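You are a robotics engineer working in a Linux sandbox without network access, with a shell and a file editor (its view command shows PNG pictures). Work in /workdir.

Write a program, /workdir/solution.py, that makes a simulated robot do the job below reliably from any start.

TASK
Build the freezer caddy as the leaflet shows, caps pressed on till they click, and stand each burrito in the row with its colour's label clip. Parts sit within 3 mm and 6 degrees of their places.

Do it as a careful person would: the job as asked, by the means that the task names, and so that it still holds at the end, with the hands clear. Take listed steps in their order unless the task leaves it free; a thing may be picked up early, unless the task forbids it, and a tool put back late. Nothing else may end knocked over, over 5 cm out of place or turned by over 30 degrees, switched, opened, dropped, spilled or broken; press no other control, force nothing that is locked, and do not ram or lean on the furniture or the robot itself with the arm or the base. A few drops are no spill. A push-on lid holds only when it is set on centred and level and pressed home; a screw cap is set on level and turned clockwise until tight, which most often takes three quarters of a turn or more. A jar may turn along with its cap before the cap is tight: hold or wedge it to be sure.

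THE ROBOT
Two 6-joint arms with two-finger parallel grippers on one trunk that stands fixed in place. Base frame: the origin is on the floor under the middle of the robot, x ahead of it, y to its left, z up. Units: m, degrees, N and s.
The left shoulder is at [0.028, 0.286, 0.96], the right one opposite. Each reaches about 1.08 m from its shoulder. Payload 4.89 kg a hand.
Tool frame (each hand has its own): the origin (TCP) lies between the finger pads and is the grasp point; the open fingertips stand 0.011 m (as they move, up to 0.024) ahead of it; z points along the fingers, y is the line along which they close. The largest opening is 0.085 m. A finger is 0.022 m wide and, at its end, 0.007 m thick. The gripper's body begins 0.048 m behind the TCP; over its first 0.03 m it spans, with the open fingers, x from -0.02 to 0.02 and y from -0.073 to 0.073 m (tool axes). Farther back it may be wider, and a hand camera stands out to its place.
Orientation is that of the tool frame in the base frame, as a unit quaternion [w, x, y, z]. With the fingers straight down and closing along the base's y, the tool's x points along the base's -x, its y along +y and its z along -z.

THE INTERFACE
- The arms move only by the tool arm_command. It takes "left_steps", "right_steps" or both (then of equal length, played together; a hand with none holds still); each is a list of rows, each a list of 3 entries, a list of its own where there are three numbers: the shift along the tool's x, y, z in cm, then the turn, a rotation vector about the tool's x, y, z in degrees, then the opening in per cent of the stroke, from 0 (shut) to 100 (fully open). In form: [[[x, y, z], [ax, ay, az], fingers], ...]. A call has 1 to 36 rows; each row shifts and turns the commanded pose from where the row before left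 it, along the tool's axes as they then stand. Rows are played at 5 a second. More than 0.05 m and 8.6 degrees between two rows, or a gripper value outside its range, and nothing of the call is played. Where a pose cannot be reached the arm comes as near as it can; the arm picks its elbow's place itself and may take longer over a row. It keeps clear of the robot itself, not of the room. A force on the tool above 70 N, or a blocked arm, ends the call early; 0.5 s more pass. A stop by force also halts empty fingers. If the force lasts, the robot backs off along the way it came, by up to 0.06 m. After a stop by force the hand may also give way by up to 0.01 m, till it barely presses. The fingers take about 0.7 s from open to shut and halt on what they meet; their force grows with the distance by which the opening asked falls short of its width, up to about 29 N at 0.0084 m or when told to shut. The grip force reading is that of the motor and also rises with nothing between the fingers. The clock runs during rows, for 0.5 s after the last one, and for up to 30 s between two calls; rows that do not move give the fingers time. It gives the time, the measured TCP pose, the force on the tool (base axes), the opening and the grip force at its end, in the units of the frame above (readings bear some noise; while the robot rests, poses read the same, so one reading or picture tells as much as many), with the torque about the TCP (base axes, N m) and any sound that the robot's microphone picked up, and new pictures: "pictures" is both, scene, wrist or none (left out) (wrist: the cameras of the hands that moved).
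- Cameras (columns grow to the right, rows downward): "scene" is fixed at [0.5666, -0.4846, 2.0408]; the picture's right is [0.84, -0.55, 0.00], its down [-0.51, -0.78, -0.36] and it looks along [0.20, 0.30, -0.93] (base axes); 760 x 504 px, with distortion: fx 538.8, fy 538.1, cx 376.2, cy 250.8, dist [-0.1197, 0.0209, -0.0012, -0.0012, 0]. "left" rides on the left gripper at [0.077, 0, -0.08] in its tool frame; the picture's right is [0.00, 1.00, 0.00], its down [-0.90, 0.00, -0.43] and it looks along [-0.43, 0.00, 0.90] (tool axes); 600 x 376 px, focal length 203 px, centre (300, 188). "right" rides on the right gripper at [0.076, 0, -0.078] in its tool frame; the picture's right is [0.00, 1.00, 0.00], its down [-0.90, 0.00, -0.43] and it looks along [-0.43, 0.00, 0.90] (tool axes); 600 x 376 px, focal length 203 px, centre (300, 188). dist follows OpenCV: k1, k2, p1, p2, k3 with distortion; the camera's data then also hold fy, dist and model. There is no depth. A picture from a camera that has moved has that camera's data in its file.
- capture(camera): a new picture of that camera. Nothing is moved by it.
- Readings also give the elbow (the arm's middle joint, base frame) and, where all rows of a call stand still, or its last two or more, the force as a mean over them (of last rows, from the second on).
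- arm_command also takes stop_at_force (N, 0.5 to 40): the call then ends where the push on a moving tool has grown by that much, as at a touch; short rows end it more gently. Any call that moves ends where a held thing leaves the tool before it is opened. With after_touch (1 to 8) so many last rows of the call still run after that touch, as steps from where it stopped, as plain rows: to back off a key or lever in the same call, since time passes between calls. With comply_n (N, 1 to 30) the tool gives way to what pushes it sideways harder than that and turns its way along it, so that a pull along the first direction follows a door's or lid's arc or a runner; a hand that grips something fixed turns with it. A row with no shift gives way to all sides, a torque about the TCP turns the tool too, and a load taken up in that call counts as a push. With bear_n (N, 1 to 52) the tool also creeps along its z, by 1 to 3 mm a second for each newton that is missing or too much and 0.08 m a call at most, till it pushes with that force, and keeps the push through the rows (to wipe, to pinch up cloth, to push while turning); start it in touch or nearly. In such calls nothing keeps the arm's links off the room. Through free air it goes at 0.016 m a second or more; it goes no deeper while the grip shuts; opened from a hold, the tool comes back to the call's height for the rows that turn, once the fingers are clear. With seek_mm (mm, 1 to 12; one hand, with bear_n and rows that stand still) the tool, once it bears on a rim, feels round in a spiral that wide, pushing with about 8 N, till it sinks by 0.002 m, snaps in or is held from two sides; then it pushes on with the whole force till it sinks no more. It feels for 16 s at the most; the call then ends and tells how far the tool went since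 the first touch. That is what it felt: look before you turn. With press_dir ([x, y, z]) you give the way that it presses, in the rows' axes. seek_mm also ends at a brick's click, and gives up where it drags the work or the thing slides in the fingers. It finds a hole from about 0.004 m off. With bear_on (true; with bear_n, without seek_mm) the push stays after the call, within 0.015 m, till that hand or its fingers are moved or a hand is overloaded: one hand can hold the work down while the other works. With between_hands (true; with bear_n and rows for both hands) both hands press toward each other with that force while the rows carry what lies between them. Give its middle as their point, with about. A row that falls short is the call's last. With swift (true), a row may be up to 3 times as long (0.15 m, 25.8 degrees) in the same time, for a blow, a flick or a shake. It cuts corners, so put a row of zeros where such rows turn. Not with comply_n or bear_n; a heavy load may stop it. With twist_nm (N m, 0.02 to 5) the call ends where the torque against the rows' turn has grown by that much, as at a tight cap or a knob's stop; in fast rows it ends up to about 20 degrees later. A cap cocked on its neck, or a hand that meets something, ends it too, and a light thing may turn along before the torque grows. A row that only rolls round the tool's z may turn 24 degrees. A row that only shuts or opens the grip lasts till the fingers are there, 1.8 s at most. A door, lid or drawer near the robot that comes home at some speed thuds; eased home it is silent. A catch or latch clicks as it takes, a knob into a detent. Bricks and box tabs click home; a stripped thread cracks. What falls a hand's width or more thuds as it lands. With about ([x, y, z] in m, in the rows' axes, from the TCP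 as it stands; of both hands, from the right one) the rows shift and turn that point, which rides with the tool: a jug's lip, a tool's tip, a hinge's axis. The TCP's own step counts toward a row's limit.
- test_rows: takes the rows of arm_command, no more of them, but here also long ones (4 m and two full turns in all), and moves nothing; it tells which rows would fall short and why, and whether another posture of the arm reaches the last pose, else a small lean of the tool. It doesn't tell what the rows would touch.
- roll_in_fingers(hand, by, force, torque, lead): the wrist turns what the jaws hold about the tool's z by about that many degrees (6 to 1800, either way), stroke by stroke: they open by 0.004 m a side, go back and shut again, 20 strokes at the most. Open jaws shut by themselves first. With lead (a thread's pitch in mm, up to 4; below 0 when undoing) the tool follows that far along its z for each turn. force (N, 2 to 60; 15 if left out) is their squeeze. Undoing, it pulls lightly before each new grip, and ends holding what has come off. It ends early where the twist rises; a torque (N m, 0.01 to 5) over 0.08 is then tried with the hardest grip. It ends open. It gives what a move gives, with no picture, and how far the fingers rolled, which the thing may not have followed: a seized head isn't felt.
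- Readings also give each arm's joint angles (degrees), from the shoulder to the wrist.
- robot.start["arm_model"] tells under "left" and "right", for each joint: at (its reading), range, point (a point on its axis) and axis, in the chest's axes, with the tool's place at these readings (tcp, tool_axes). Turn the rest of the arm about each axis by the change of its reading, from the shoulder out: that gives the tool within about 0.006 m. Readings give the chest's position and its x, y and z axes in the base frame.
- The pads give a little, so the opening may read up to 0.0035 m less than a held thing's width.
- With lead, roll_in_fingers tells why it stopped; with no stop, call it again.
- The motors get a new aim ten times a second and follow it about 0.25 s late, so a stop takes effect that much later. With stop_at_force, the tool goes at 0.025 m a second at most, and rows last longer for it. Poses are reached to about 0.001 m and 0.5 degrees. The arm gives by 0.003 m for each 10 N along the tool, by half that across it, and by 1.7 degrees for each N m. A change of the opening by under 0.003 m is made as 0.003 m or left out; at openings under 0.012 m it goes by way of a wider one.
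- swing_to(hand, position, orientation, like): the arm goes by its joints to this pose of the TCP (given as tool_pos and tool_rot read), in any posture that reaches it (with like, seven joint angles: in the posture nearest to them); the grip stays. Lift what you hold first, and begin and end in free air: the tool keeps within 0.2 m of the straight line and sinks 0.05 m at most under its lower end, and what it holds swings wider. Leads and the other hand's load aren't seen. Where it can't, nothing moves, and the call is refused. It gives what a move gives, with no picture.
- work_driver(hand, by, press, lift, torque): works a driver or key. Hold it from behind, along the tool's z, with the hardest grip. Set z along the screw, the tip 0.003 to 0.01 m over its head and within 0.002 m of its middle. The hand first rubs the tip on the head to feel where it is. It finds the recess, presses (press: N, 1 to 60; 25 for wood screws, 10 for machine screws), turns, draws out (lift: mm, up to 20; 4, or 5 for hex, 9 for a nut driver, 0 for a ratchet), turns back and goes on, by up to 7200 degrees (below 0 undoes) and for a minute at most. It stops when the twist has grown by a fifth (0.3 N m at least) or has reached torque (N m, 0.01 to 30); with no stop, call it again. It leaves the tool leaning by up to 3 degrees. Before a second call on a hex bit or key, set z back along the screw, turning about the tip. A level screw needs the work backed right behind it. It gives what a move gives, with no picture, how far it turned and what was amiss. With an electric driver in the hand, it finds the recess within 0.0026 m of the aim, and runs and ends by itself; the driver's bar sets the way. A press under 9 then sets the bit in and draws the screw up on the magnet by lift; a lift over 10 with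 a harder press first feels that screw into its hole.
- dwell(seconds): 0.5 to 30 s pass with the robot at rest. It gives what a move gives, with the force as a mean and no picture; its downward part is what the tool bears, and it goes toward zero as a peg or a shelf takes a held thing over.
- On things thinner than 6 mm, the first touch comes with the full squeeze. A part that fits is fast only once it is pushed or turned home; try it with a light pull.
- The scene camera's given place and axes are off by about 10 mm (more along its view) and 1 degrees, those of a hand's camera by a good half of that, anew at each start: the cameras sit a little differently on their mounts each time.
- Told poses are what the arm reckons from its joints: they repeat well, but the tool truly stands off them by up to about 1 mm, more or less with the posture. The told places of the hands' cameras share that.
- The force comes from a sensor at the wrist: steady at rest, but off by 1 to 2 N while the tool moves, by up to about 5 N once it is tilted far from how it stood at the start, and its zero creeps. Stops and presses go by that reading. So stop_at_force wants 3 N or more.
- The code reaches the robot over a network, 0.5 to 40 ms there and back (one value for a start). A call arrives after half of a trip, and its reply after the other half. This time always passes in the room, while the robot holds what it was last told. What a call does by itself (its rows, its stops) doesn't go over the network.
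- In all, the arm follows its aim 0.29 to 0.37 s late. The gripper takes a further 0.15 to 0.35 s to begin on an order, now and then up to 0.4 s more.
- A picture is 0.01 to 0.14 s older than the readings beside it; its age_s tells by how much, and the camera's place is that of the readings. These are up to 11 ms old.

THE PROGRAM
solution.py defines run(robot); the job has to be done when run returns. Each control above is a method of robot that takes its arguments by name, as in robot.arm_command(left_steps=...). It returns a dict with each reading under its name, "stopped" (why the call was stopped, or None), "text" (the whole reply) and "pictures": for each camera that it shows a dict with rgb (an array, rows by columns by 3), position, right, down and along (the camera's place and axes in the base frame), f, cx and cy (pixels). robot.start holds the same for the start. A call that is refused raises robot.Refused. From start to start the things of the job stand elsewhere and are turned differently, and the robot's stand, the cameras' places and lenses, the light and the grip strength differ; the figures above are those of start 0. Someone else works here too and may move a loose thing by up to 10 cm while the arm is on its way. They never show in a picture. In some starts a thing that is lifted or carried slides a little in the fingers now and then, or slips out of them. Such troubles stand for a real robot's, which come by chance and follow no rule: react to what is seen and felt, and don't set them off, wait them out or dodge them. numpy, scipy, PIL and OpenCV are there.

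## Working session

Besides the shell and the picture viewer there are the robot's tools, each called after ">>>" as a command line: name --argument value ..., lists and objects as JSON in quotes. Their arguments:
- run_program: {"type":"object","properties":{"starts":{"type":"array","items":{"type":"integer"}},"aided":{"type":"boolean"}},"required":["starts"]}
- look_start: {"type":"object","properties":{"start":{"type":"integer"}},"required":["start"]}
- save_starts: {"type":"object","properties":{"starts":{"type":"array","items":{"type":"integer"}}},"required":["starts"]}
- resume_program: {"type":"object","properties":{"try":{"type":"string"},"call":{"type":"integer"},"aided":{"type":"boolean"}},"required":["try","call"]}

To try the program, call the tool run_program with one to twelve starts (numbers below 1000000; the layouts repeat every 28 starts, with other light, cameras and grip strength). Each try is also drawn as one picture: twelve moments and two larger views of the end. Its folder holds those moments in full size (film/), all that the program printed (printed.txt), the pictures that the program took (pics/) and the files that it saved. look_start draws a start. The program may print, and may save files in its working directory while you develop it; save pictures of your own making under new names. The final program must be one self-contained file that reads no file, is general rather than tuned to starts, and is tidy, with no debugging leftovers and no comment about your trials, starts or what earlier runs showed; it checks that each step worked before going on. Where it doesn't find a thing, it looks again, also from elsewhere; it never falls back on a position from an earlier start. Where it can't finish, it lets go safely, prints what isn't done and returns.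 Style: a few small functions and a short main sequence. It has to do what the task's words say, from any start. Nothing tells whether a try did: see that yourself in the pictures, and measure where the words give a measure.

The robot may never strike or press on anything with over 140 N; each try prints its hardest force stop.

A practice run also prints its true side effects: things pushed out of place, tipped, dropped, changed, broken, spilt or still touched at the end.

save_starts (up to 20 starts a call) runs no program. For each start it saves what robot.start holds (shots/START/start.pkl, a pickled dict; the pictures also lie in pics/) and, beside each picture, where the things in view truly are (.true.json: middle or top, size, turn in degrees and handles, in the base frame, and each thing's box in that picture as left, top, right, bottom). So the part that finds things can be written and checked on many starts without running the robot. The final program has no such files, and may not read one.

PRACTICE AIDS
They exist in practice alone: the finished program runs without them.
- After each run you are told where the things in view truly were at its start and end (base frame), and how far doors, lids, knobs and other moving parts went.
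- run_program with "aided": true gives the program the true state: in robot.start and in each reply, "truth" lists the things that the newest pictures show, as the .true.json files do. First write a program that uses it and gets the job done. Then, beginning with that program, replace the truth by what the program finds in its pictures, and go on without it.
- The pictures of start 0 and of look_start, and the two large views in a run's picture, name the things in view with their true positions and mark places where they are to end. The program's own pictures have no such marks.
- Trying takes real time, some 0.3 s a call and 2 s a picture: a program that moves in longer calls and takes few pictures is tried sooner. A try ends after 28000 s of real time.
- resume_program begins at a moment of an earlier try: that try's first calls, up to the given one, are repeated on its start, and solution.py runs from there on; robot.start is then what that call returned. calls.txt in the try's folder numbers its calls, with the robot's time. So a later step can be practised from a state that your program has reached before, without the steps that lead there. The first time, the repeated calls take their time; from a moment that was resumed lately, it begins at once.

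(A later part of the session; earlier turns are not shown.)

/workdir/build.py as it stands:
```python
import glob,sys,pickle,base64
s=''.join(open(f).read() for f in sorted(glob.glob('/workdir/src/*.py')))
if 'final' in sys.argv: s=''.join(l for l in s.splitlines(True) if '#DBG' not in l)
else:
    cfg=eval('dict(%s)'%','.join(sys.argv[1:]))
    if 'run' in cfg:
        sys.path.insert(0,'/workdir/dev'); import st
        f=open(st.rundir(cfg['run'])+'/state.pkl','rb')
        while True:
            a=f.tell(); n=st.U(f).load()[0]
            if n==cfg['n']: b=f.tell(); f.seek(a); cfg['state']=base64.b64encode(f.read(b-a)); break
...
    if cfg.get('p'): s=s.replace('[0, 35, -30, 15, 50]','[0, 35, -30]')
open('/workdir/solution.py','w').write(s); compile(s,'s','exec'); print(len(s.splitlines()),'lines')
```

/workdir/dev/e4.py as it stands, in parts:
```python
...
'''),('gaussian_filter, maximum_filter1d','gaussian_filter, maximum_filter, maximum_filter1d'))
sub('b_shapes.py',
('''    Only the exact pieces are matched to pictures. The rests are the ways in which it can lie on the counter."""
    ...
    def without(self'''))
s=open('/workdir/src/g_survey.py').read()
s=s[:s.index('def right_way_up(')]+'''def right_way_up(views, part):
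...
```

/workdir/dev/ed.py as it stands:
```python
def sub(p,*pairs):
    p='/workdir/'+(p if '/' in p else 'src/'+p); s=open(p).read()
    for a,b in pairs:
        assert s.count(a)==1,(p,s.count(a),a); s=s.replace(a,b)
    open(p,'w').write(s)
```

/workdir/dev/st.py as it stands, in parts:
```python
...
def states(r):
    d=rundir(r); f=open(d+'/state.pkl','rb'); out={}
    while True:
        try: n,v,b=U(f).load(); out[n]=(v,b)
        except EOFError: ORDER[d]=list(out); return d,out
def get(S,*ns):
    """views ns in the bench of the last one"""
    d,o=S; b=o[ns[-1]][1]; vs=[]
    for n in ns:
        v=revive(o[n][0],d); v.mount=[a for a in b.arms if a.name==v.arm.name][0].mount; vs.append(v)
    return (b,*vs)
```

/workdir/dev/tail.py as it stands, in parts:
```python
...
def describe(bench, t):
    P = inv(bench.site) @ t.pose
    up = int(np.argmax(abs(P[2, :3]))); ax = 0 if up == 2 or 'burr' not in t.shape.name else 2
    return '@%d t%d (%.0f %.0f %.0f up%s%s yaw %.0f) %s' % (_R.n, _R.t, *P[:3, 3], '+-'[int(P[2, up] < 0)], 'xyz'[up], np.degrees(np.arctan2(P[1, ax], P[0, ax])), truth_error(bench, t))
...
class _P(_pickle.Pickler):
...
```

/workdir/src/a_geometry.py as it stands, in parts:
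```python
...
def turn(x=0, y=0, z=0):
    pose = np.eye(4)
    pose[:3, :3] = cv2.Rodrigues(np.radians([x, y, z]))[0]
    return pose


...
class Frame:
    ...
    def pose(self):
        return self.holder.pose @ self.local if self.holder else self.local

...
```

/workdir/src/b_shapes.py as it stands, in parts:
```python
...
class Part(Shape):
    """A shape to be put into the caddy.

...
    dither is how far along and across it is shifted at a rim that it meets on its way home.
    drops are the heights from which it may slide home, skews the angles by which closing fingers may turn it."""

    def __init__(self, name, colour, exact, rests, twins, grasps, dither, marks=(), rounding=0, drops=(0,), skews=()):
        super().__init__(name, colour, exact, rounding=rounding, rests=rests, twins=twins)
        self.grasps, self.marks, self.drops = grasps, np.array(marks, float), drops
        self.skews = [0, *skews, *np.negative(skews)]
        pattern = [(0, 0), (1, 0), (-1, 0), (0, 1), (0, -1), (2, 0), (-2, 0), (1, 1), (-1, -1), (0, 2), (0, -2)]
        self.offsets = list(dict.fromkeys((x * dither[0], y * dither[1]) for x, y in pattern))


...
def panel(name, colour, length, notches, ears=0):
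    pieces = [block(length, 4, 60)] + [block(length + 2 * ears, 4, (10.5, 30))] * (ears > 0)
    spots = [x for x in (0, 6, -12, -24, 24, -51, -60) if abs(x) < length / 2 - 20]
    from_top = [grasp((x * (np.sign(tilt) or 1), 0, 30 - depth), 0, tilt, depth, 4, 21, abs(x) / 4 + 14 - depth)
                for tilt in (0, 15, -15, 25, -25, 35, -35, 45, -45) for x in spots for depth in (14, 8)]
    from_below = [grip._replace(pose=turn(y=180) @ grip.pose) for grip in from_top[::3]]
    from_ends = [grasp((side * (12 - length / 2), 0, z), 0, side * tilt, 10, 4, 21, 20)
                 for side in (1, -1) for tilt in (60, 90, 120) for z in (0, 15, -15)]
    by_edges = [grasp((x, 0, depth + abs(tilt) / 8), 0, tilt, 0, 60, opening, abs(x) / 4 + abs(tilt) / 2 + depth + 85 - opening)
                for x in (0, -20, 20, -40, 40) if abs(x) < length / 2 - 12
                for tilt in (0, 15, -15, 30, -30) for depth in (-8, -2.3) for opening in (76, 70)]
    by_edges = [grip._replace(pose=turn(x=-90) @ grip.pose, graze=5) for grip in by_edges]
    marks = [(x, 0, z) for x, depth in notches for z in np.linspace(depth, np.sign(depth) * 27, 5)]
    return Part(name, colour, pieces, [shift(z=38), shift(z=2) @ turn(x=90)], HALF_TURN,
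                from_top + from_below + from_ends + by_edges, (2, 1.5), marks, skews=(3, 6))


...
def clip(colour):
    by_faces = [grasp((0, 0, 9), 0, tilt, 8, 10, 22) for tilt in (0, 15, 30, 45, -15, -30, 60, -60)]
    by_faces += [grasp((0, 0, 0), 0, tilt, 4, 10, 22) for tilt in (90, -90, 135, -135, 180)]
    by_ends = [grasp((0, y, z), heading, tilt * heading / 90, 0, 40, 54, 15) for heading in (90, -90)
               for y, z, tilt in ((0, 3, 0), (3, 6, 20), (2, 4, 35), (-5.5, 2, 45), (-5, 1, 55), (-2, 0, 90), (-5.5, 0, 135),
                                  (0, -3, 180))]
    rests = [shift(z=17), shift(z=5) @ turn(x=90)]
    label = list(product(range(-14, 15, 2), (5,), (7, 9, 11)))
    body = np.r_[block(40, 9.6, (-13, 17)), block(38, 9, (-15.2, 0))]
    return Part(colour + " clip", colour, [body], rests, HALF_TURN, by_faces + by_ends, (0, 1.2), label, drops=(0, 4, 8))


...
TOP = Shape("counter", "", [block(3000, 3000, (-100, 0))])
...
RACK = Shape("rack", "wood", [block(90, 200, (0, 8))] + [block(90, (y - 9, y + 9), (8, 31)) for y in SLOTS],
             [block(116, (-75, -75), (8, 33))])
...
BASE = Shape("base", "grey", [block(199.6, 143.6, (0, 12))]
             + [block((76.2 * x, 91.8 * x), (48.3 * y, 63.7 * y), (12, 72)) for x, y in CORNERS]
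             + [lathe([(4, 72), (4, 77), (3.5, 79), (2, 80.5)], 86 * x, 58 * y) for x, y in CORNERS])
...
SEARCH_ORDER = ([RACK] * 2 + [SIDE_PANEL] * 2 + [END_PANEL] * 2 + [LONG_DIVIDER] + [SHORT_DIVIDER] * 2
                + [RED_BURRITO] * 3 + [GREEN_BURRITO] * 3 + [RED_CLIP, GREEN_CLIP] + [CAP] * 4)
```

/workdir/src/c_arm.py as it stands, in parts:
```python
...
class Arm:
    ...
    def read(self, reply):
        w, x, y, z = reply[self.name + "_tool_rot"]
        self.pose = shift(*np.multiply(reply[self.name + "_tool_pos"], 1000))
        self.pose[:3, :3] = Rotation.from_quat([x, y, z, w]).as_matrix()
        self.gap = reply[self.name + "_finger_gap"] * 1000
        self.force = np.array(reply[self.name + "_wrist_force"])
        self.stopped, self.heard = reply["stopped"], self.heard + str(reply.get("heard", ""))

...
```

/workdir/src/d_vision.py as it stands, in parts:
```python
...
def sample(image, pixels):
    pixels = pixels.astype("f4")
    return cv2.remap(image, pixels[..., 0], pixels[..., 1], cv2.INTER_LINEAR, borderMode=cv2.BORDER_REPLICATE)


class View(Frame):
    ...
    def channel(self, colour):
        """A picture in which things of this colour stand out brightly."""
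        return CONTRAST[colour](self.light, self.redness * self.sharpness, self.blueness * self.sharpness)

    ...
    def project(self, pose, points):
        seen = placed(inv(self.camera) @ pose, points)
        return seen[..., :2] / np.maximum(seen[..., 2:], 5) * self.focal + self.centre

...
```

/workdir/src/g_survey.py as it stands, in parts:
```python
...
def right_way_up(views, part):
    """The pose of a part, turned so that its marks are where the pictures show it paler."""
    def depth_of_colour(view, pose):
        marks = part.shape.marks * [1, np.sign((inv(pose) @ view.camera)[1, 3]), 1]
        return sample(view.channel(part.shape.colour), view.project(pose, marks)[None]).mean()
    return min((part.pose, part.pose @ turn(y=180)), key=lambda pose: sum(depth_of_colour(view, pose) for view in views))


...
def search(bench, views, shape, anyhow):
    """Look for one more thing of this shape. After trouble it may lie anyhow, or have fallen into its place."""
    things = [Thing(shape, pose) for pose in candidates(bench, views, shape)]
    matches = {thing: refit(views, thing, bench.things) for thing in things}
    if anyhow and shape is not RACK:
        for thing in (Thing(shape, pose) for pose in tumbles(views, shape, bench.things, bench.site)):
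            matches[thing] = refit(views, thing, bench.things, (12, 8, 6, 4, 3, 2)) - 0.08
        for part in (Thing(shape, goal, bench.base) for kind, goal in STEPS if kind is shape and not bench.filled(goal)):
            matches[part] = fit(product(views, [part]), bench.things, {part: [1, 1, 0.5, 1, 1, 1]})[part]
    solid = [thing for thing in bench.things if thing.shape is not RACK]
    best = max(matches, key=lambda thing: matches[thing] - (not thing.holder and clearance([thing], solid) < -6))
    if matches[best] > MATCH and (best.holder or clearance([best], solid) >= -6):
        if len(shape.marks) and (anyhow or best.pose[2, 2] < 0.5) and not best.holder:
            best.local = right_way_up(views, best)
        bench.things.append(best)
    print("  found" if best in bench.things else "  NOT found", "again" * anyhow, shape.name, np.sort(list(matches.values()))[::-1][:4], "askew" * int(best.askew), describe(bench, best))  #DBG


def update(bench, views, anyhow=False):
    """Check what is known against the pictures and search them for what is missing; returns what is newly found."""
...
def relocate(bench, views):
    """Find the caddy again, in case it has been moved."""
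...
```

>>> run_program --starts '[18,0,5,11,19,7]' --aided true

```text
start 18: the program ran to its end; ended at 122 s after 40 calls; force stops 0; side effects: none; picture: runs/017_start18/film.png
truly, at the start (base frame, m): caddy base middle [0.843, 0.005, 0.951], turned -69.0 degrees; side panel middle [0.758, 0.218, 0.948], turned -72.0 degrees; end panel middle [0.663, 0.187, 0.948], turned -72.0 degrees; short divider middle [0.848, -0.226, 0.948], turned -72.0 degrees; side panel middle [0.806, 0.233, 0.948], turned -72.0 degrees; end panel middle [0.71, 0.203, 0.948], turned -72.0 degrees; short divider middle [0.896, -0.211, 0.948], turned -72.0 degrees; long divider middle [0.943, -0.195, 0.948], turned -72.0 degrees; label clip middle [0.714, -0.147, 0.927], turned -82.0 degrees; frozen burrito middle [0.62, 0.326, 0.931], turned 15.0 degrees; frozen burrito middle [0.681, 0.372, 0.931], turned 19.0 degrees; frozen burrito middle [0.891, 0.366, 0.931], turned -7.0 degrees; label clip middle [0.771, -0.323, 0.915], turned -152.0 degrees; frozen burrito middle [0.859, -0.423, 0.931], turned 12.0 degrees; frozen burrito middle [0.923, -0.38, 0.931], turned -161.0 degrees; frozen burrito middle [1.039, -0.314, 0.931], turned -147.0 degrees
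truly, at the end (base frame, m): caddy base middle [0.843, 0.005, 0.951], turned -69.0 degrees; side panel middle [0.758, 0.218, 0.948], turned -72.0 degrees; end panel middle [0.663, 0.187, 0.948], turned -72.0 degrees; short divider middle [0.848, -0.226, 0.948], turned -72.0 degrees; side panel middle [0.806, 0.233, 0.948], turned -72.0 degrees; end panel middle [0.71, 0.203, 0.948], turned -72.0 degrees; short divider middle [0.896, -0.211, 0.948], turned -72.0 degrees; long divider middle [0.943, -0.195, 0.948], turned -72.0 degrees; label clip middle [0.714, -0.147, 0.927], turned -82.0 degrees; frozen burrito middle [0.62, 0.326, 0.931], turned 15.0 degrees; frozen burrito middle [0.681, 0.372, 0.931], turned 19.0 degrees; frozen burrito middle [0.891, 0.366, 0.931], turned -7.0 degrees; label clip middle [0.771, -0.323, 0.915], turned -152.0 degrees; frozen burrito middle [0.923, -0.38, 0.931], turned -161.0 degrees; frozen burrito middle [1.039, -0.314, 0.931], turned -147.0 degrees; post cap middle [0.638, 0.106, 0.919], turned 20.0 degrees
                                                                                                                                                                                                                                                                                                                                                                                                                                                                                                                                                                                                                                                                                                                                                                                                                                                                                                                                                                                                     .
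.                                                                                                                                                                                                                                                                                                                                                                                                                                                                                                                                                                                                                                                                                                                                                                                                                                                                                                                                                                                                                                                                                                                                                                                                                                                                                                                                                                                                                                                                                                                                                            .
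END calls 40 time 121.8 cpu 4

start 0: the program ran to its end; ended at 121 s after 40 calls; force stops 0; side effects: none; picture: runs/017_start0/film.png
truly, at the start (base frame, m): caddy base middle [0.81, -0.026, 0.951], turned -72.0 degrees; side panel middle [0.723, 0.182, 0.948], turned -72.0 degrees; end panel middle [0.627, 0.152, 0.948], turned -72.0 degrees; short divider middle [0.82, -0.267, 0.948], turned -66.0 degrees; side panel middle [0.77, 0.198, 0.948], turned -72.0 degrees; end panel middle [0.675, 0.167, 0.948], turned -72.0 degrees; short divider middle [0.865, -0.246, 0.948], turned -66.0 degrees; long divider middle [0.911, -0.225, 0.948], turned -66.0 degrees; label clip middle [0.723, -0.158, 0.927], turned 28.0 degrees; frozen burrito middle [0.58, 0.289, 0.931], turned 14.0 degrees; frozen burrito middle [0.646, 0.336, 0.931], turned 19.0 degrees; frozen burrito middle [0.74, 0.394, 0.931], turned 41.0 degrees; label clip middle [0.723, -0.326, 0.927], turned -66.0 degrees; frozen burrito middle [0.82, -0.444, 0.931], turned 19.0 degrees; frozen burrito middle [0.887, -0.416, 0.931], turned -161.0 degrees; frozen burrito middle [1.077, -0.383, 0.931], turned 177.0 degrees
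truly, at the end (base frame, m): caddy base middle [0.81, -0.026, 0.951], turned -72.0 degrees; side panel middle [0.723, 0.182, 0.948], turned -72.0 degrees; end panel middle [0.627, 0.152, 0.948], turned -72.0 degrees; short divider middle [0.82, -0.267, 0.948], turned -66.0 degrees; side panel middle [0.77, 0.198, 0.948], turned -72.0 degrees; end panel middle [0.675, 0.167, 0.948], turned -72.0 degrees; short divider middle [0.865, -0.246, 0.948], turned -66.0 degrees; long divider middle [0.911, -0.225, 0.948], turned -66.0 degrees; frozen burrito middle [0.58, 0.289, 0.931], turned 14.0 degrees; frozen burrito middle [0.646, 0.336, 0.931], turned 19.0 degrees; frozen burrito middle [0.74, 0.394, 0.931], turned 41.0 degrees; label clip middle [0.723, -0.326, 0.927], turned -66.0 degrees; frozen burrito middle [0.82, -0.444, 0.931], turned 19.0 degrees; frozen burrito middle [0.887, -0.416, 0.931], turned -161.0 degrees; frozen burrito middle [1.077, -0.383, 0.931], turned 177.0 degrees; post cap middle [0.664, 0.022, 0.919], turned -72.0 degrees
                                                                                                                                                                                                                                                                                                                                                                                                                                                                                                                                                                                                                                                                                                                                                                                                                                                                                                                                                                                                     .
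.                                                                                                                                                                                                                                                                                                                                                                                                                                                                                                                                                                                                                                                                                                                                                                                                                                                                                                                                                                                                                                                                                                                                                                                                                                                                                                                                                                                                                                                                                                                                                            .
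END calls 40 time 121.1 cpu 4

start 5: the program ran to its end; ended at 121 s after 40 calls; force stops 0; side effects: none; picture: runs/017_start5/film.png
truly, at the start (base frame, m): caddy base middle [0.81, -0.026, 0.951], turned -72.0 degrees; side panel middle [0.723, 0.182, 0.948], turned -72.0 degrees; end panel middle [0.627, 0.152, 0.948], turned -72.0 degrees; short divider middle [0.813, -0.261, 0.948], turned -72.0 degrees; side panel middle [0.77, 0.198, 0.948], turned -72.0 degrees; end panel middle [0.675, 0.167, 0.948], turned -72.0 degrees; short divider middle [0.86, -0.246, 0.948], turned -72.0 degrees; long divider middle [0.908, -0.231, 0.948], turned -72.0 degrees; label clip middle [0.721, -0.305, 0.927], turned 128.0 degrees; frozen burrito middle [0.573, 0.313, 0.931], turned 14.0 degrees; frozen burrito middle [0.646, 0.336, 0.931], turned 19.0 degrees; frozen burrito middle [0.829, 0.293, 0.931], turned 58.0 degrees; label clip middle [0.883, -0.516, 0.927], turned 168.0 degrees; frozen burrito middle [0.815, -0.439, 0.931], turned 13.0 degrees; frozen burrito middle [0.887, -0.416, 0.931], turned -161.0 degrees; frozen burrito middle [0.973, -0.374, 0.931], turned 165.0 degrees
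truly, at the end (base frame, m): caddy base middle [0.81, -0.026, 0.951], turned -72.0 degrees; side panel middle [0.723, 0.182, 0.948], turned -72.0 degrees; end panel middle [0.627, 0.152, 0.948], turned -72.0 degrees; short divider middle [0.813, -0.261, 0.948], turned -72.0 degrees; side panel middle [0.77, 0.198, 0.948], turned -72.0 degrees; end panel middle [0.675, 0.167, 0.948], turned -72.0 degrees; short divider middle [0.86, -0.246, 0.948], turned -72.0 degrees; long divider middle [0.908, -0.231, 0.948], turned -72.0 degrees; label clip middle [0.721, -0.305, 0.927], turned 128.0 degrees; frozen burrito middle [0.573, 0.313, 0.931], turned 14.0 degrees; frozen burrito middle [0.646, 0.336, 0.931], turned 19.0 degrees; frozen burrito middle [0.829, 0.293, 0.931], turned 58.0 degrees; label clip middle [0.883, -0.516, 0.927], turned 168.0 degrees; frozen burrito middle [0.815, -0.439, 0.931], turned 13.0 degrees; frozen burrito middle [0.887, -0.416, 0.931], turned -161.0 degrees; frozen burrito middle [0.973, -0.374, 0.931], turned 165.0 degrees
                                                                                                                                                                                                                                                                                                                                                                                                                                                                                                                                                                                                                                                                                                                                                                                                                                                                                                                                                                                                     .
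.                                                                                                                                                                                                                                                                                                                                                                                                                                                                                                                                                                                                                                                                                                                                                                                                                                                                                                                                                                                                                                                                                                                                                                                                                                                                                                                                                                                                                                                                                                                                                            .
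END calls 40 time 121.0 cpu 4

start 11: the program ran to its end; ended at 123 s after 39 calls; force stops 0; side effects: none; picture: runs/017_start11/film.png
truly, at the start (base frame, m): caddy base middle [0.846, -0.061, 0.951], turned -72.0 degrees; side panel middle [0.758, 0.147, 0.948], turned -72.0 degrees; end panel middle [0.663, 0.116, 0.948], turned -72.0 degrees; short divider middle [0.848, -0.297, 0.948], turned -72.0 degrees; side panel middle [0.806, 0.162, 0.948], turned -72.0 degrees; end panel middle [0.71, 0.132, 0.948], turned -72.0 degrees; short divider middle [0.896, -0.282, 0.948], turned -72.0 degrees; long divider middle [0.943, -0.266, 0.948], turned -72.0 degrees; label clip middle [0.712, -0.226, 0.927], turned -52.0 degrees; frozen burrito middle [0.609, 0.278, 0.931], turned 14.0 degrees; frozen burrito middle [0.869, 0.299, 0.931], turned 57.0 degrees; frozen burrito middle [0.739, 0.357, 0.931], turned 27.0 degrees; label clip middle [0.802, -0.215, 0.927], turned 172.0 degrees; frozen burrito middle [0.85, -0.475, 0.931], turned 13.0 degrees; frozen burrito middle [0.935, -0.461, 0.931], turned -158.0 degrees; frozen burrito middle [1.141, -0.379, 0.931], turned -125.0 degrees
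truly, at the end (base frame, m): caddy base middle [0.846, -0.061, 0.951], turned -72.0 degrees; side panel middle [0.758, 0.147, 0.948], turned -72.0 degrees; end panel middle [0.663, 0.116, 0.948], turned -72.0 degrees; short divider middle [0.848, -0.297, 0.948], turned -72.0 degrees; side panel middle [0.806, 0.162, 0.948], turned -72.0 degrees; end panel middle [0.71, 0.132, 0.948], turned -72.0 degrees; short divider middle [0.896, -0.282, 0.948], turned -72.0 degrees; long divider middle [0.943, -0.266, 0.948], turned -72.0 degrees; label clip middle [0.712, -0.226, 0.927], turned -52.0 degrees; frozen burrito middle [0.609, 0.278, 0.931], turned 14.0 degrees; frozen burrito middle [0.869, 0.299, 0.931], turned 57.0 degrees; frozen burrito middle [0.739, 0.357, 0.931], turned 27.0 degrees; label clip middle [0.802, -0.215, 0.927], turned 172.0 degrees; frozen burrito middle [0.935, -0.461, 0.931], turned -158.0 degrees; frozen burrito middle [1.141, -0.379, 0.931], turned -125.0 degrees; post cap middle [0.593, 0.182, 0.919], turned 31.0 degrees
                                                                                                                                                                                                                                                                                                                                                                                                                                                                                                                                                                                                                                                                                                                                                                                                                                                                                                                                                                                                     .
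.                                                                                                                                                                                                                                                                                                                                                                                                                                                                                                                                                                                                                                                                                                                                                                                                                                                                                                                                                                                                                                                                                                                                                                                                                                                                                                                                                                                                                                                                                                                                                            .
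END calls 39 time 123.3 cpu 4

start 19: the program ran to its end; ended at 124 s after 39 calls; force stops 0; side effects: none; picture: runs/017_start19/film.png
truly, at the start (base frame, m): caddy base middle [0.846, 0.08, 0.951], turned -72.0 degrees; side panel middle [0.758, 0.288, 0.948], turned -72.0 degrees; end panel middle [0.663, 0.258, 0.948], turned -72.0 degrees; short divider middle [0.848, -0.155, 0.948], turned -72.0 degrees; side panel middle [0.806, 0.304, 0.948], turned -72.0 degrees; end panel middle [0.71, 0.273, 0.948], turned -72.0 degrees; short divider middle [0.896, -0.14, 0.948], turned -72.0 degrees; long divider middle [0.943, -0.125, 0.948], turned -72.0 degrees; label clip middle [0.728, -0.089, 0.927], turned 6.0 degrees; frozen burrito middle [0.613, 0.401, 0.931], turned 8.0 degrees; frozen burrito middle [0.681, 0.442, 0.931], turned 19.0 degrees; frozen burrito middle [0.767, 0.479, 0.931], turned 32.0 degrees; label clip middle [0.703, -0.03, 0.927], turned 176.0 degrees; frozen burrito middle [0.857, -0.344, 0.931], turned 14.0 degrees; frozen burrito middle [0.923, -0.31, 0.931], turned -161.0 degrees; frozen burrito middle [1.051, -0.287, 0.931], turned -149.0 degrees
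truly, at the end (base frame, m): caddy base middle [0.846, 0.08, 0.951], turned -72.0 degrees; side panel middle [0.758, 0.288, 0.948], turned -72.0 degrees; end panel middle [0.663, 0.258, 0.948], turned -72.0 degrees; short divider middle [0.848, -0.155, 0.948], turned -72.0 degrees; side panel middle [0.806, 0.304, 0.948], turned -72.0 degrees; end panel middle [0.71, 0.273, 0.948], turned -72.0 degrees; short divider middle [0.896, -0.14, 0.948], turned -72.0 degrees; long divider middle [0.943, -0.125, 0.948], turned -72.0 degrees; label clip middle [0.728, -0.089, 0.927], turned 6.0 degrees; frozen burrito middle [0.613, 0.401, 0.931], turned 8.0 degrees; frozen burrito middle [0.681, 0.442, 0.931], turned 19.0 degrees; frozen burrito middle [0.767, 0.479, 0.931], turned 32.0 degrees; label clip middle [0.703, -0.03, 0.927], turned 176.0 degrees; frozen burrito middle [0.857, -0.344, 0.931], turned 14.0 degrees; frozen burrito middle [0.923, -0.31, 0.931], turned -161.0 degrees; frozen burrito middle [1.051, -0.287, 0.931], turned -149.0 degrees
                                                                                                                                                                                                                                                                                                                                                                                                                                                                                                                                                                                                                                                                                                                                                                                                                                                                                                                                                                                                     .
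.                                                                                                                                                                                                                                                                                                                                                                                                                                                                                                                                                                                                                                                                                                                                                                                                                                                                                                                                                                                                                                                                                                                                                                                                                                                                                                                                                                                                                                                                                                                                                            .
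END calls 39 time 123.9 cpu 4

start 7: the program ran to its end; ended at 123 s after 40 calls; force stops 0; side effects: none; picture: runs/017_start7/film.png
truly, at the start (base frame, m): caddy base middle [0.81, 0.045, 0.951], turned -72.0 degrees; side panel middle [0.723, 0.253, 0.948], turned -72.0 degrees; end panel middle [0.627, 0.223, 0.948], turned -72.0 degrees; short divider middle [0.813, -0.191, 0.948], turned -72.0 degrees; side panel middle [0.77, 0.268, 0.948], turned -72.0 degrees; end panel middle [0.675, 0.238, 0.948], turned -72.0 degrees; short divider middle [0.86, -0.175, 0.948], turned -72.0 degrees; long divider middle [0.908, -0.16, 0.948], turned -72.0 degrees; label clip middle [0.696, -0.136, 0.927], turned -24.0 degrees; frozen burrito middle [0.573, 0.384, 0.931], turned 14.0 degrees; frozen burrito middle [0.646, 0.407, 0.931], turned 19.0 degrees; frozen burrito middle [0.82, 0.449, 0.931], turned 8.0 degrees; label clip middle [0.746, -0.292, 0.927], turned -98.0 degrees; frozen burrito middle [0.815, -0.368, 0.931], turned 13.0 degrees; frozen burrito middle [0.887, -0.345, 0.931], turned -161.0 degrees; frozen burrito middle [1.028, -0.296, 0.931], turned -133.0 degrees
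truly, at the end (base frame, m): caddy base middle [0.81, 0.045, 0.951], turned -72.0 degrees; side panel middle [0.723, 0.253, 0.948], turned -72.0 degrees; end panel middle [0.627, 0.223, 0.948], turned -72.0 degrees; side panel middle [0.77, 0.268, 0.948], turned -72.0 degrees; end panel middle [0.675, 0.238, 0.948], turned -72.0 degrees; short divider middle [0.86, -0.175, 0.948], turned -72.0 degrees; long divider middle [0.908, -0.16, 0.948], turned -72.0 degrees; label clip middle [0.696, -0.136, 0.927], turned -24.0 degrees; frozen burrito middle [0.573, 0.384, 0.931], turned 14.0 degrees; frozen burrito middle [0.646, 0.407, 0.931], turned 19.0 degrees; frozen burrito middle [0.82, 0.449, 0.931], turned 8.0 degrees; label clip middle [0.746, -0.292, 0.927], turned -98.0 degrees; frozen burrito middle [0.887, -0.345, 0.931], turned -161.0 degrees; frozen burrito middle [1.028, -0.296, 0.931], turned -133.0 degrees; post cap middle [0.838, 0.343, 0.919], turned 73.0 degrees; post cap middle [0.656, -0.012, 0.919], turned -146.0 degrees
                                                                                                                                                                                                                                                                                                                                                                                                                                                                                                                                                                                                                                                                                                                                                                                                                                                                                                                                                                                                     .
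.                                                                                                                                                                                                                                                                                                                                                                                                                                                                                                                                                                                                                                                                                                                                                                                                                                                                                                                                                                                                                                                                                                                                                                                                                                                                                                                                                                                                                                                                                                                                                            .
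END calls 40 time 123.0 cpu 4
```

```bash
cd /workdir && cat > dev/odd.sh <<'E'
#!/bin/bash
for r in "$@"; do echo "== $r"; grep -v "^\.\|TEXT\|lookout" $(ls -d /workdir/runs/*$r | tail -1)/printed.txt | grep -E "TROUBLE|JAMMED|MOVE|PASS|lost|again|NOT found|Stopped|FAILED|Traceback|Error|INJECT|STOPPED" | grep -v "slipped out" | sed -e 's/  */ /g' -e 's/\[ /[/g' -e 's/ \]/]/g' -e 's/-0\. /0 /g' -e 's/\. / /g' -e 's/\.]/]/g' -e 's/ t[0-9]* (/ (/g' | cut -c1-${W:-140} | head -${N:-30}; done
E
dev/odd.sh 017_start{18,0,5,11,19,7}
```

```text
== 017_start18
Traceback (most recent call last):
AttributeError: 'Shape' object has no attribute 'marks'
== 017_start0
Traceback (most recent call last):
AttributeError: 'Shape' object has no attribute 'marks'
== 017_start5
Traceback (most recent call last):
AttributeError: 'Shape' object has no attribute 'marks'
== 017_start11
Traceback (most recent call last):
AttributeError: 'Shape' object has no attribute 'marks'
== 017_start19
Traceback (most recent call last):
AttributeError: 'Shape' object has no attribute 'marks'
== 017_start7
Traceback (most recent call last):
AttributeError: 'Shape' object has no attribute 'marks'
```

```bash
cd /workdir/dev && python - <<'E'
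from ed import sub
sub('g_survey.py',('if len(shape.marks) and (anyhow or best.pose[2, 2] < 0.5) and not best.holder:','if shape is not RACK and len(shape.marks) and (anyhow or best.pose[2, 2] < 0.5) and not best.holder:'))
E
cat > rec.py <<'E'
from ev import *
import off
class R: n=0;t=0;truth=[]
off._R=R
exec(open('/workdir/dev/tail.py').read().split('def describe(')[1].join(['def describe(','']).split('class _P(')[0],off.__dict__)
def rounds(r):
    """(bench, views) of each survey after trouble"""
    S=states(r); ns=list(S[1]); txt=open(S[0]+'/printed.txt').read().split('\n')
    for i,l in enumerate(txt):
        if l.startswith('TROUBLE'):
            a=int(l.split('@')[-1]); f=[x for x in txt[i+1:] if '@' in x][:1]
            if not f: continue
            e=int(f[0].split('@')[1].split()[0]); vs=[n for n in ns if a<n<=e]
            if len(vs)>6:
                b,*V=get(S,*vs); R.truth=b.truth=[o for n in vs for o in S[1][n][1].truth]; R.n=e
                yield a,b,V
if __name__=='__main__':
  for a,b,V in rounds(sys.argv[1]):
    t0=time.time(); print('--',a,len(V)); relocate(b,V); update(b,V,True); print(round(time.time()-t0),'s')
E
export OMP_NUM_THREADS=1; (python t13.py 15 22 | cut -c1-200 &  python rec.py 016_start17 | cut -c1-200; wait); python rec.py 016_start2 | cut -c1-200
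```

```text
-- 101 14
  caddy 0.76 [ 5.3 -5.9 -0.4  0.   0.   2.6] [ 0.7 -9.   0.4  0.   0.  -0.6]
  found again end panel [0.72 0.72 0.65 0.62] askew @137 t0 (-223 -128 38 up-z yaw 180) TRUE[-0.9  0.7  0. ] tilt 0
11 s
-- 314 14
  caddy 0.76 [ 5.4 -5.4 -1.4  0.   0.   2.7] [ 0.7 -9.6  1.4  0.   0.  -0.8]
  lost cap @348 t0 (34 -147 8 up+z yaw -21) 
  found again cap [0.91 0.66 0.65 0.6 ]  @348 t0 (82 -132 8 up+z yaw 85) 
18 s
15 21 [0.49 0.81 0.75] 25 rr62 rr74 sp84 sp81 ep76 ep77 ld72 sd81 sd79 rb74 rb73 rb82 gb73(-1 -0 0|3) gb78 gb73 rc76 top+16 gc60 cc93 cc91 cc93 cc92
22 22 [0.52 0.8  0.71] 25 rr70 rr73 sp89 sp84 ep79 ep79 ld85 sd88 sd84 rb80 rb85 rb83 gb90 gb91(0 0 -1|3) gb88 rc78 top-151 gc82 cc100 cc100 cc100 cc100
-- 433 14
  caddy 0.77 [-44.9 -54.4   0.3   0.    0.  -44.2] [ 4.8 -4.7 -0.3  0.   0.   1.1]
  lost green burrito @468 t0 (392 114 21 up+y yaw -11) TRUE[-80.5  21.    0. ] tilt 90
  found again green burrito [0.82 0.77 0.77 0.77]  @468 t0 (312 134 21 up+y yaw -12) TRUE[-0.1  0.9  0. ] tilt 90
17 s
-- 475 14
  caddy 0.76 [-245.3  -20.7    0.2    0.     0.    -8.5] [ 4.9 -4.7 -0.2  0.   0.   1.1]
13 s
```

```bash
cd /workdir/dev && python - <<'E'
from ed import sub
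sub('g_survey.py',('''    def depth_of_colour(view, pose):
        marks = part.shape.marks * [1, np.sign((inv(pose) @ view.camera)[1, 3]), 1]
        return sample(view.channel(part.shape.colour), view.project(pose, marks)[None]).mean()
    return min((part.pose, part.pose @ turn(y=180)), key=lambda pose: sum(depth_of_colour(view, pose) for view in views))
''','''    def paleness(view, pose):
        marks = part.shape.marks * [1, np.sign((inv(pose) @ view.camera)[1, 3]), 1]
        pale, *beside = sample(view.channel(part.shape.colour), view.project(pose, marks)).T
        return np.clip(np.min(beside, axis=0) - pale, 0, 0.5).mean()
    return max((part.pose, part.pose @ turn(y=180)), key=lambda pose: sum(paleness(view, pose) for view in views))
'''),('(12, 8, 6, 4, 3, 2)) - 0.08','(12, 8, 6, 4, 3, 2)) - 0.1'))
sub('b_shapes.py',
('marks = [(x, 0, z) for x, depth in notches for z in np.linspace(depth, np.sign(depth) * 27, 5)]',
 'marks = [[(x + aside, 1, z) for aside in (0, -7, 7)] for x, depth in notches for z in np.linspace(depth, np.sign(depth) * 27, 5)]'),
('label = list(product(range(-14, 15, 2), (5,), (7, 9, 11)))','label = [[(x, 5, z), (x, 5, -z)] for x in range(-14, 15, 2) for z in (7, 9, 11)]'),
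('marks are the paler points that tell its top from its bottom.','marks tell its top from its bottom: each is a pale point, followed by points in full colour.'))
E
cat > t55.py <<'E'
from t13 import *
import off
SH={s.name:s for s in [BASE,RACK,TOP,*SEARCH_ORDER]}
from rec import *
for a,b,V in rounds('016_start17'):
    for t in b.things:
        if isinstance(t.shape,Part) and len(t.shape.marks):
            def paleness(view,pose):
                marks = t.shape.marks * [1, np.sign((inv(pose) @ view.camera)[1, 3]), 1]
                pale, *beside = sample(view.channel(t.shape.colour), view.project(pose, marks)).T
                return np.clip(np.min(beside, axis=0) - pale, 0, 0.5).mean()
            print(a,t.shape.name,bool(t.holder),[round(sum(paleness(v,p) for v in V),2) for p in (t.pose,t.pose@turn(y=180))])
E
export OMP_NUM_THREADS=1; (python t13.py 15 18 22 23| grep -o "^[0-9]* \|[rg]c[0-9]* top[-+0-9]*" | xargs &  python t55.py | cut -c1-200; wait); cd ..; python build.py p=0.35
```

```text
101 side panel True [np.float32(3.51), np.float32(0.03)]
101 side panel True [np.float32(0.64), np.float32(0.07)]
101 end panel False [np.float32(0.51), np.float32(0.03)]
101 long divider False [np.float32(0.91), np.float32(0.31)]
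101 short divider False [np.float32(2.01), np.float32(0.27)]
101 short divider False [np.float32(0.81), np.float32(0.63)]
101 red clip False [np.float32(1.46), np.float32(0.76)]
101 green clip False [np.float32(1.64), np.float32(0.35)]
314 side panel True [np.float32(1.65), np.float32(0.13)]
314 side panel True [np.float32(1.9), np.float32(0.28)]
314 end panel True [np.float32(2.17), np.float32(0.02)]
314 long divider True [np.float32(0.78), np.float32(0.71)]
314 short divider True [np.float32(0.5), np.float32(0.05)]
314 short divider True [np.float32(0.37), np.float32(0.19)]
314 red clip False [np.float32(1.45), np.float32(1.38)]
314 green clip False [np.float32(1.49), np.float32(0.31)]
314 end panel True [np.float32(2.79), np.float32(0.03)]
15 rc76 top+16 18 gc88 top-63 22 rc78 top-151 23 rc76 top+1
1434 lines
```

```bash
cd /workdir && ls && wc -l src/*.py && cat build.py && ls dev && cat dev/odd.sh dev/log.sh
```

```text
build.py
dev
pics
runs
shots
solution.py
src
start0
tr.py
v
   93 src/a_geometry.py
  205 src/b_shapes.py
  159 src/c_arm.py
  259 src/d_vision.py
  119 src/e_plan.py
  100 src/f_bench.py
  121 src/g_survey.py
  278 src/h_handle.py
 1334 total
import glob,sys,pickle,base64
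s=''.join(open(f).read() for f in sorted(glob.glob('/workdir/src/*.py')))
if 'final' in sys.argv: s=''.join(l for l in s.splitlines(True) if '#DBG' not in l)
else:
    cfg=eval('dict(%s)'%','.join(sys.argv[1:]))
    if 'run' in cfg:
        sys.path.insert(0,'/workdir/dev'); import st
        f=open(st.rundir(cfg['run'])+'/state.pkl','rb')
        while True:
            a=f.tell(); n=st.U(f).load()[0]
            if n==cfg['n']: b=f.tell(); f.seek(a); cfg['state']=base64.b64encode(f.read(b-a)); break
    s+='\n_CFG = %r\n'%cfg+open('/workdir/dev/tail.py').read()
    if cfg.get('p'): s=s.replace('[0, 35, -30, 15, 50]','[0, 35, -30]')
open('/workdir/solution.py','w').write(s); compile(s,'s','exec'); print(len(s.splitlines()),'lines')
ba.py
cal.pkl
cal3.pkl
collect.py
e1.py
e2.py
e3.py
e4.py
e5.py
ed.py
ev.py
k2.py
kin.py
lib0.py
log.sh
m1.py
m2.py
m3.py
m4.py
m5.py
meas.py
mont.py
o1.txt
o2.txt
odd.sh
off.py
par3.pkl
rec.py
st.py
t1.py
t10.py
t11.py
t12.py
t13.py
t14.py
t15.py
t16.py
t17.py
t18.py
t19.py
t2.py
t20.py
t21.py
t22.py
t23.py
t24.py
t25.py
t26.py
t27.py
t28.py
t29.py
t3.py
t30.py
t31.py
t32.py
t33.py
t34.py
t35.py
t36.py
t37.py
t38.py
t39.py
t4.py
t40.py
t41.py
t42.py
t43.py
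t44.py
t45.py
t46.py
t47.py
t5.py
t50.py
t51.py
t52.py
t53.py
t54.py
t55.py
t6.py
t7.py
t8.py
t9.py
tail.py
world0.pkl
world11.pkl
world14.pkl
world15.pkl
world18.pkl
world19.pkl
world22.pkl
world23.pkl
world26.pkl
world3.pkl
world9.pkl
#!/bin/bash
for r in "$@"; do echo "== $r"; grep -v "^\.\|TEXT\|lookout" $(ls -d /workdir/runs/*$r | tail -1)/printed.txt | grep -E "TROUBLE|JAMMED|MOVE|PASS|lost|again|NOT found|Stopped|FAILED|Traceback|Error|INJECT|STOPPED" | grep -v "slipped out" | sed -e 's/  */ /g' -e 's/\[ /[/g' -e 's/ \]/]/g' -e 's/-0\. /0 /g' -e 's/\. / /g' -e 's/\.]/]/g' -e 's/ t[0-9]* (/ (/g' | cut -c1-${W:-140} | head -${N:-30}; done
#!/bin/bash
grep -v "^\.\|TEXT\|lookout\|  found" $(ls -d /workdir/runs/*$1 | tail -1)/printed.txt | sed -e 's/  */ /g' -e 's/\[ /[/g' -e 's/ \]/]/g' -e 's/-0\. /0 /g' -e 's/-0\.]/0]/g' -e 's/\. / /g' -e 's/\.]/]/g'
```

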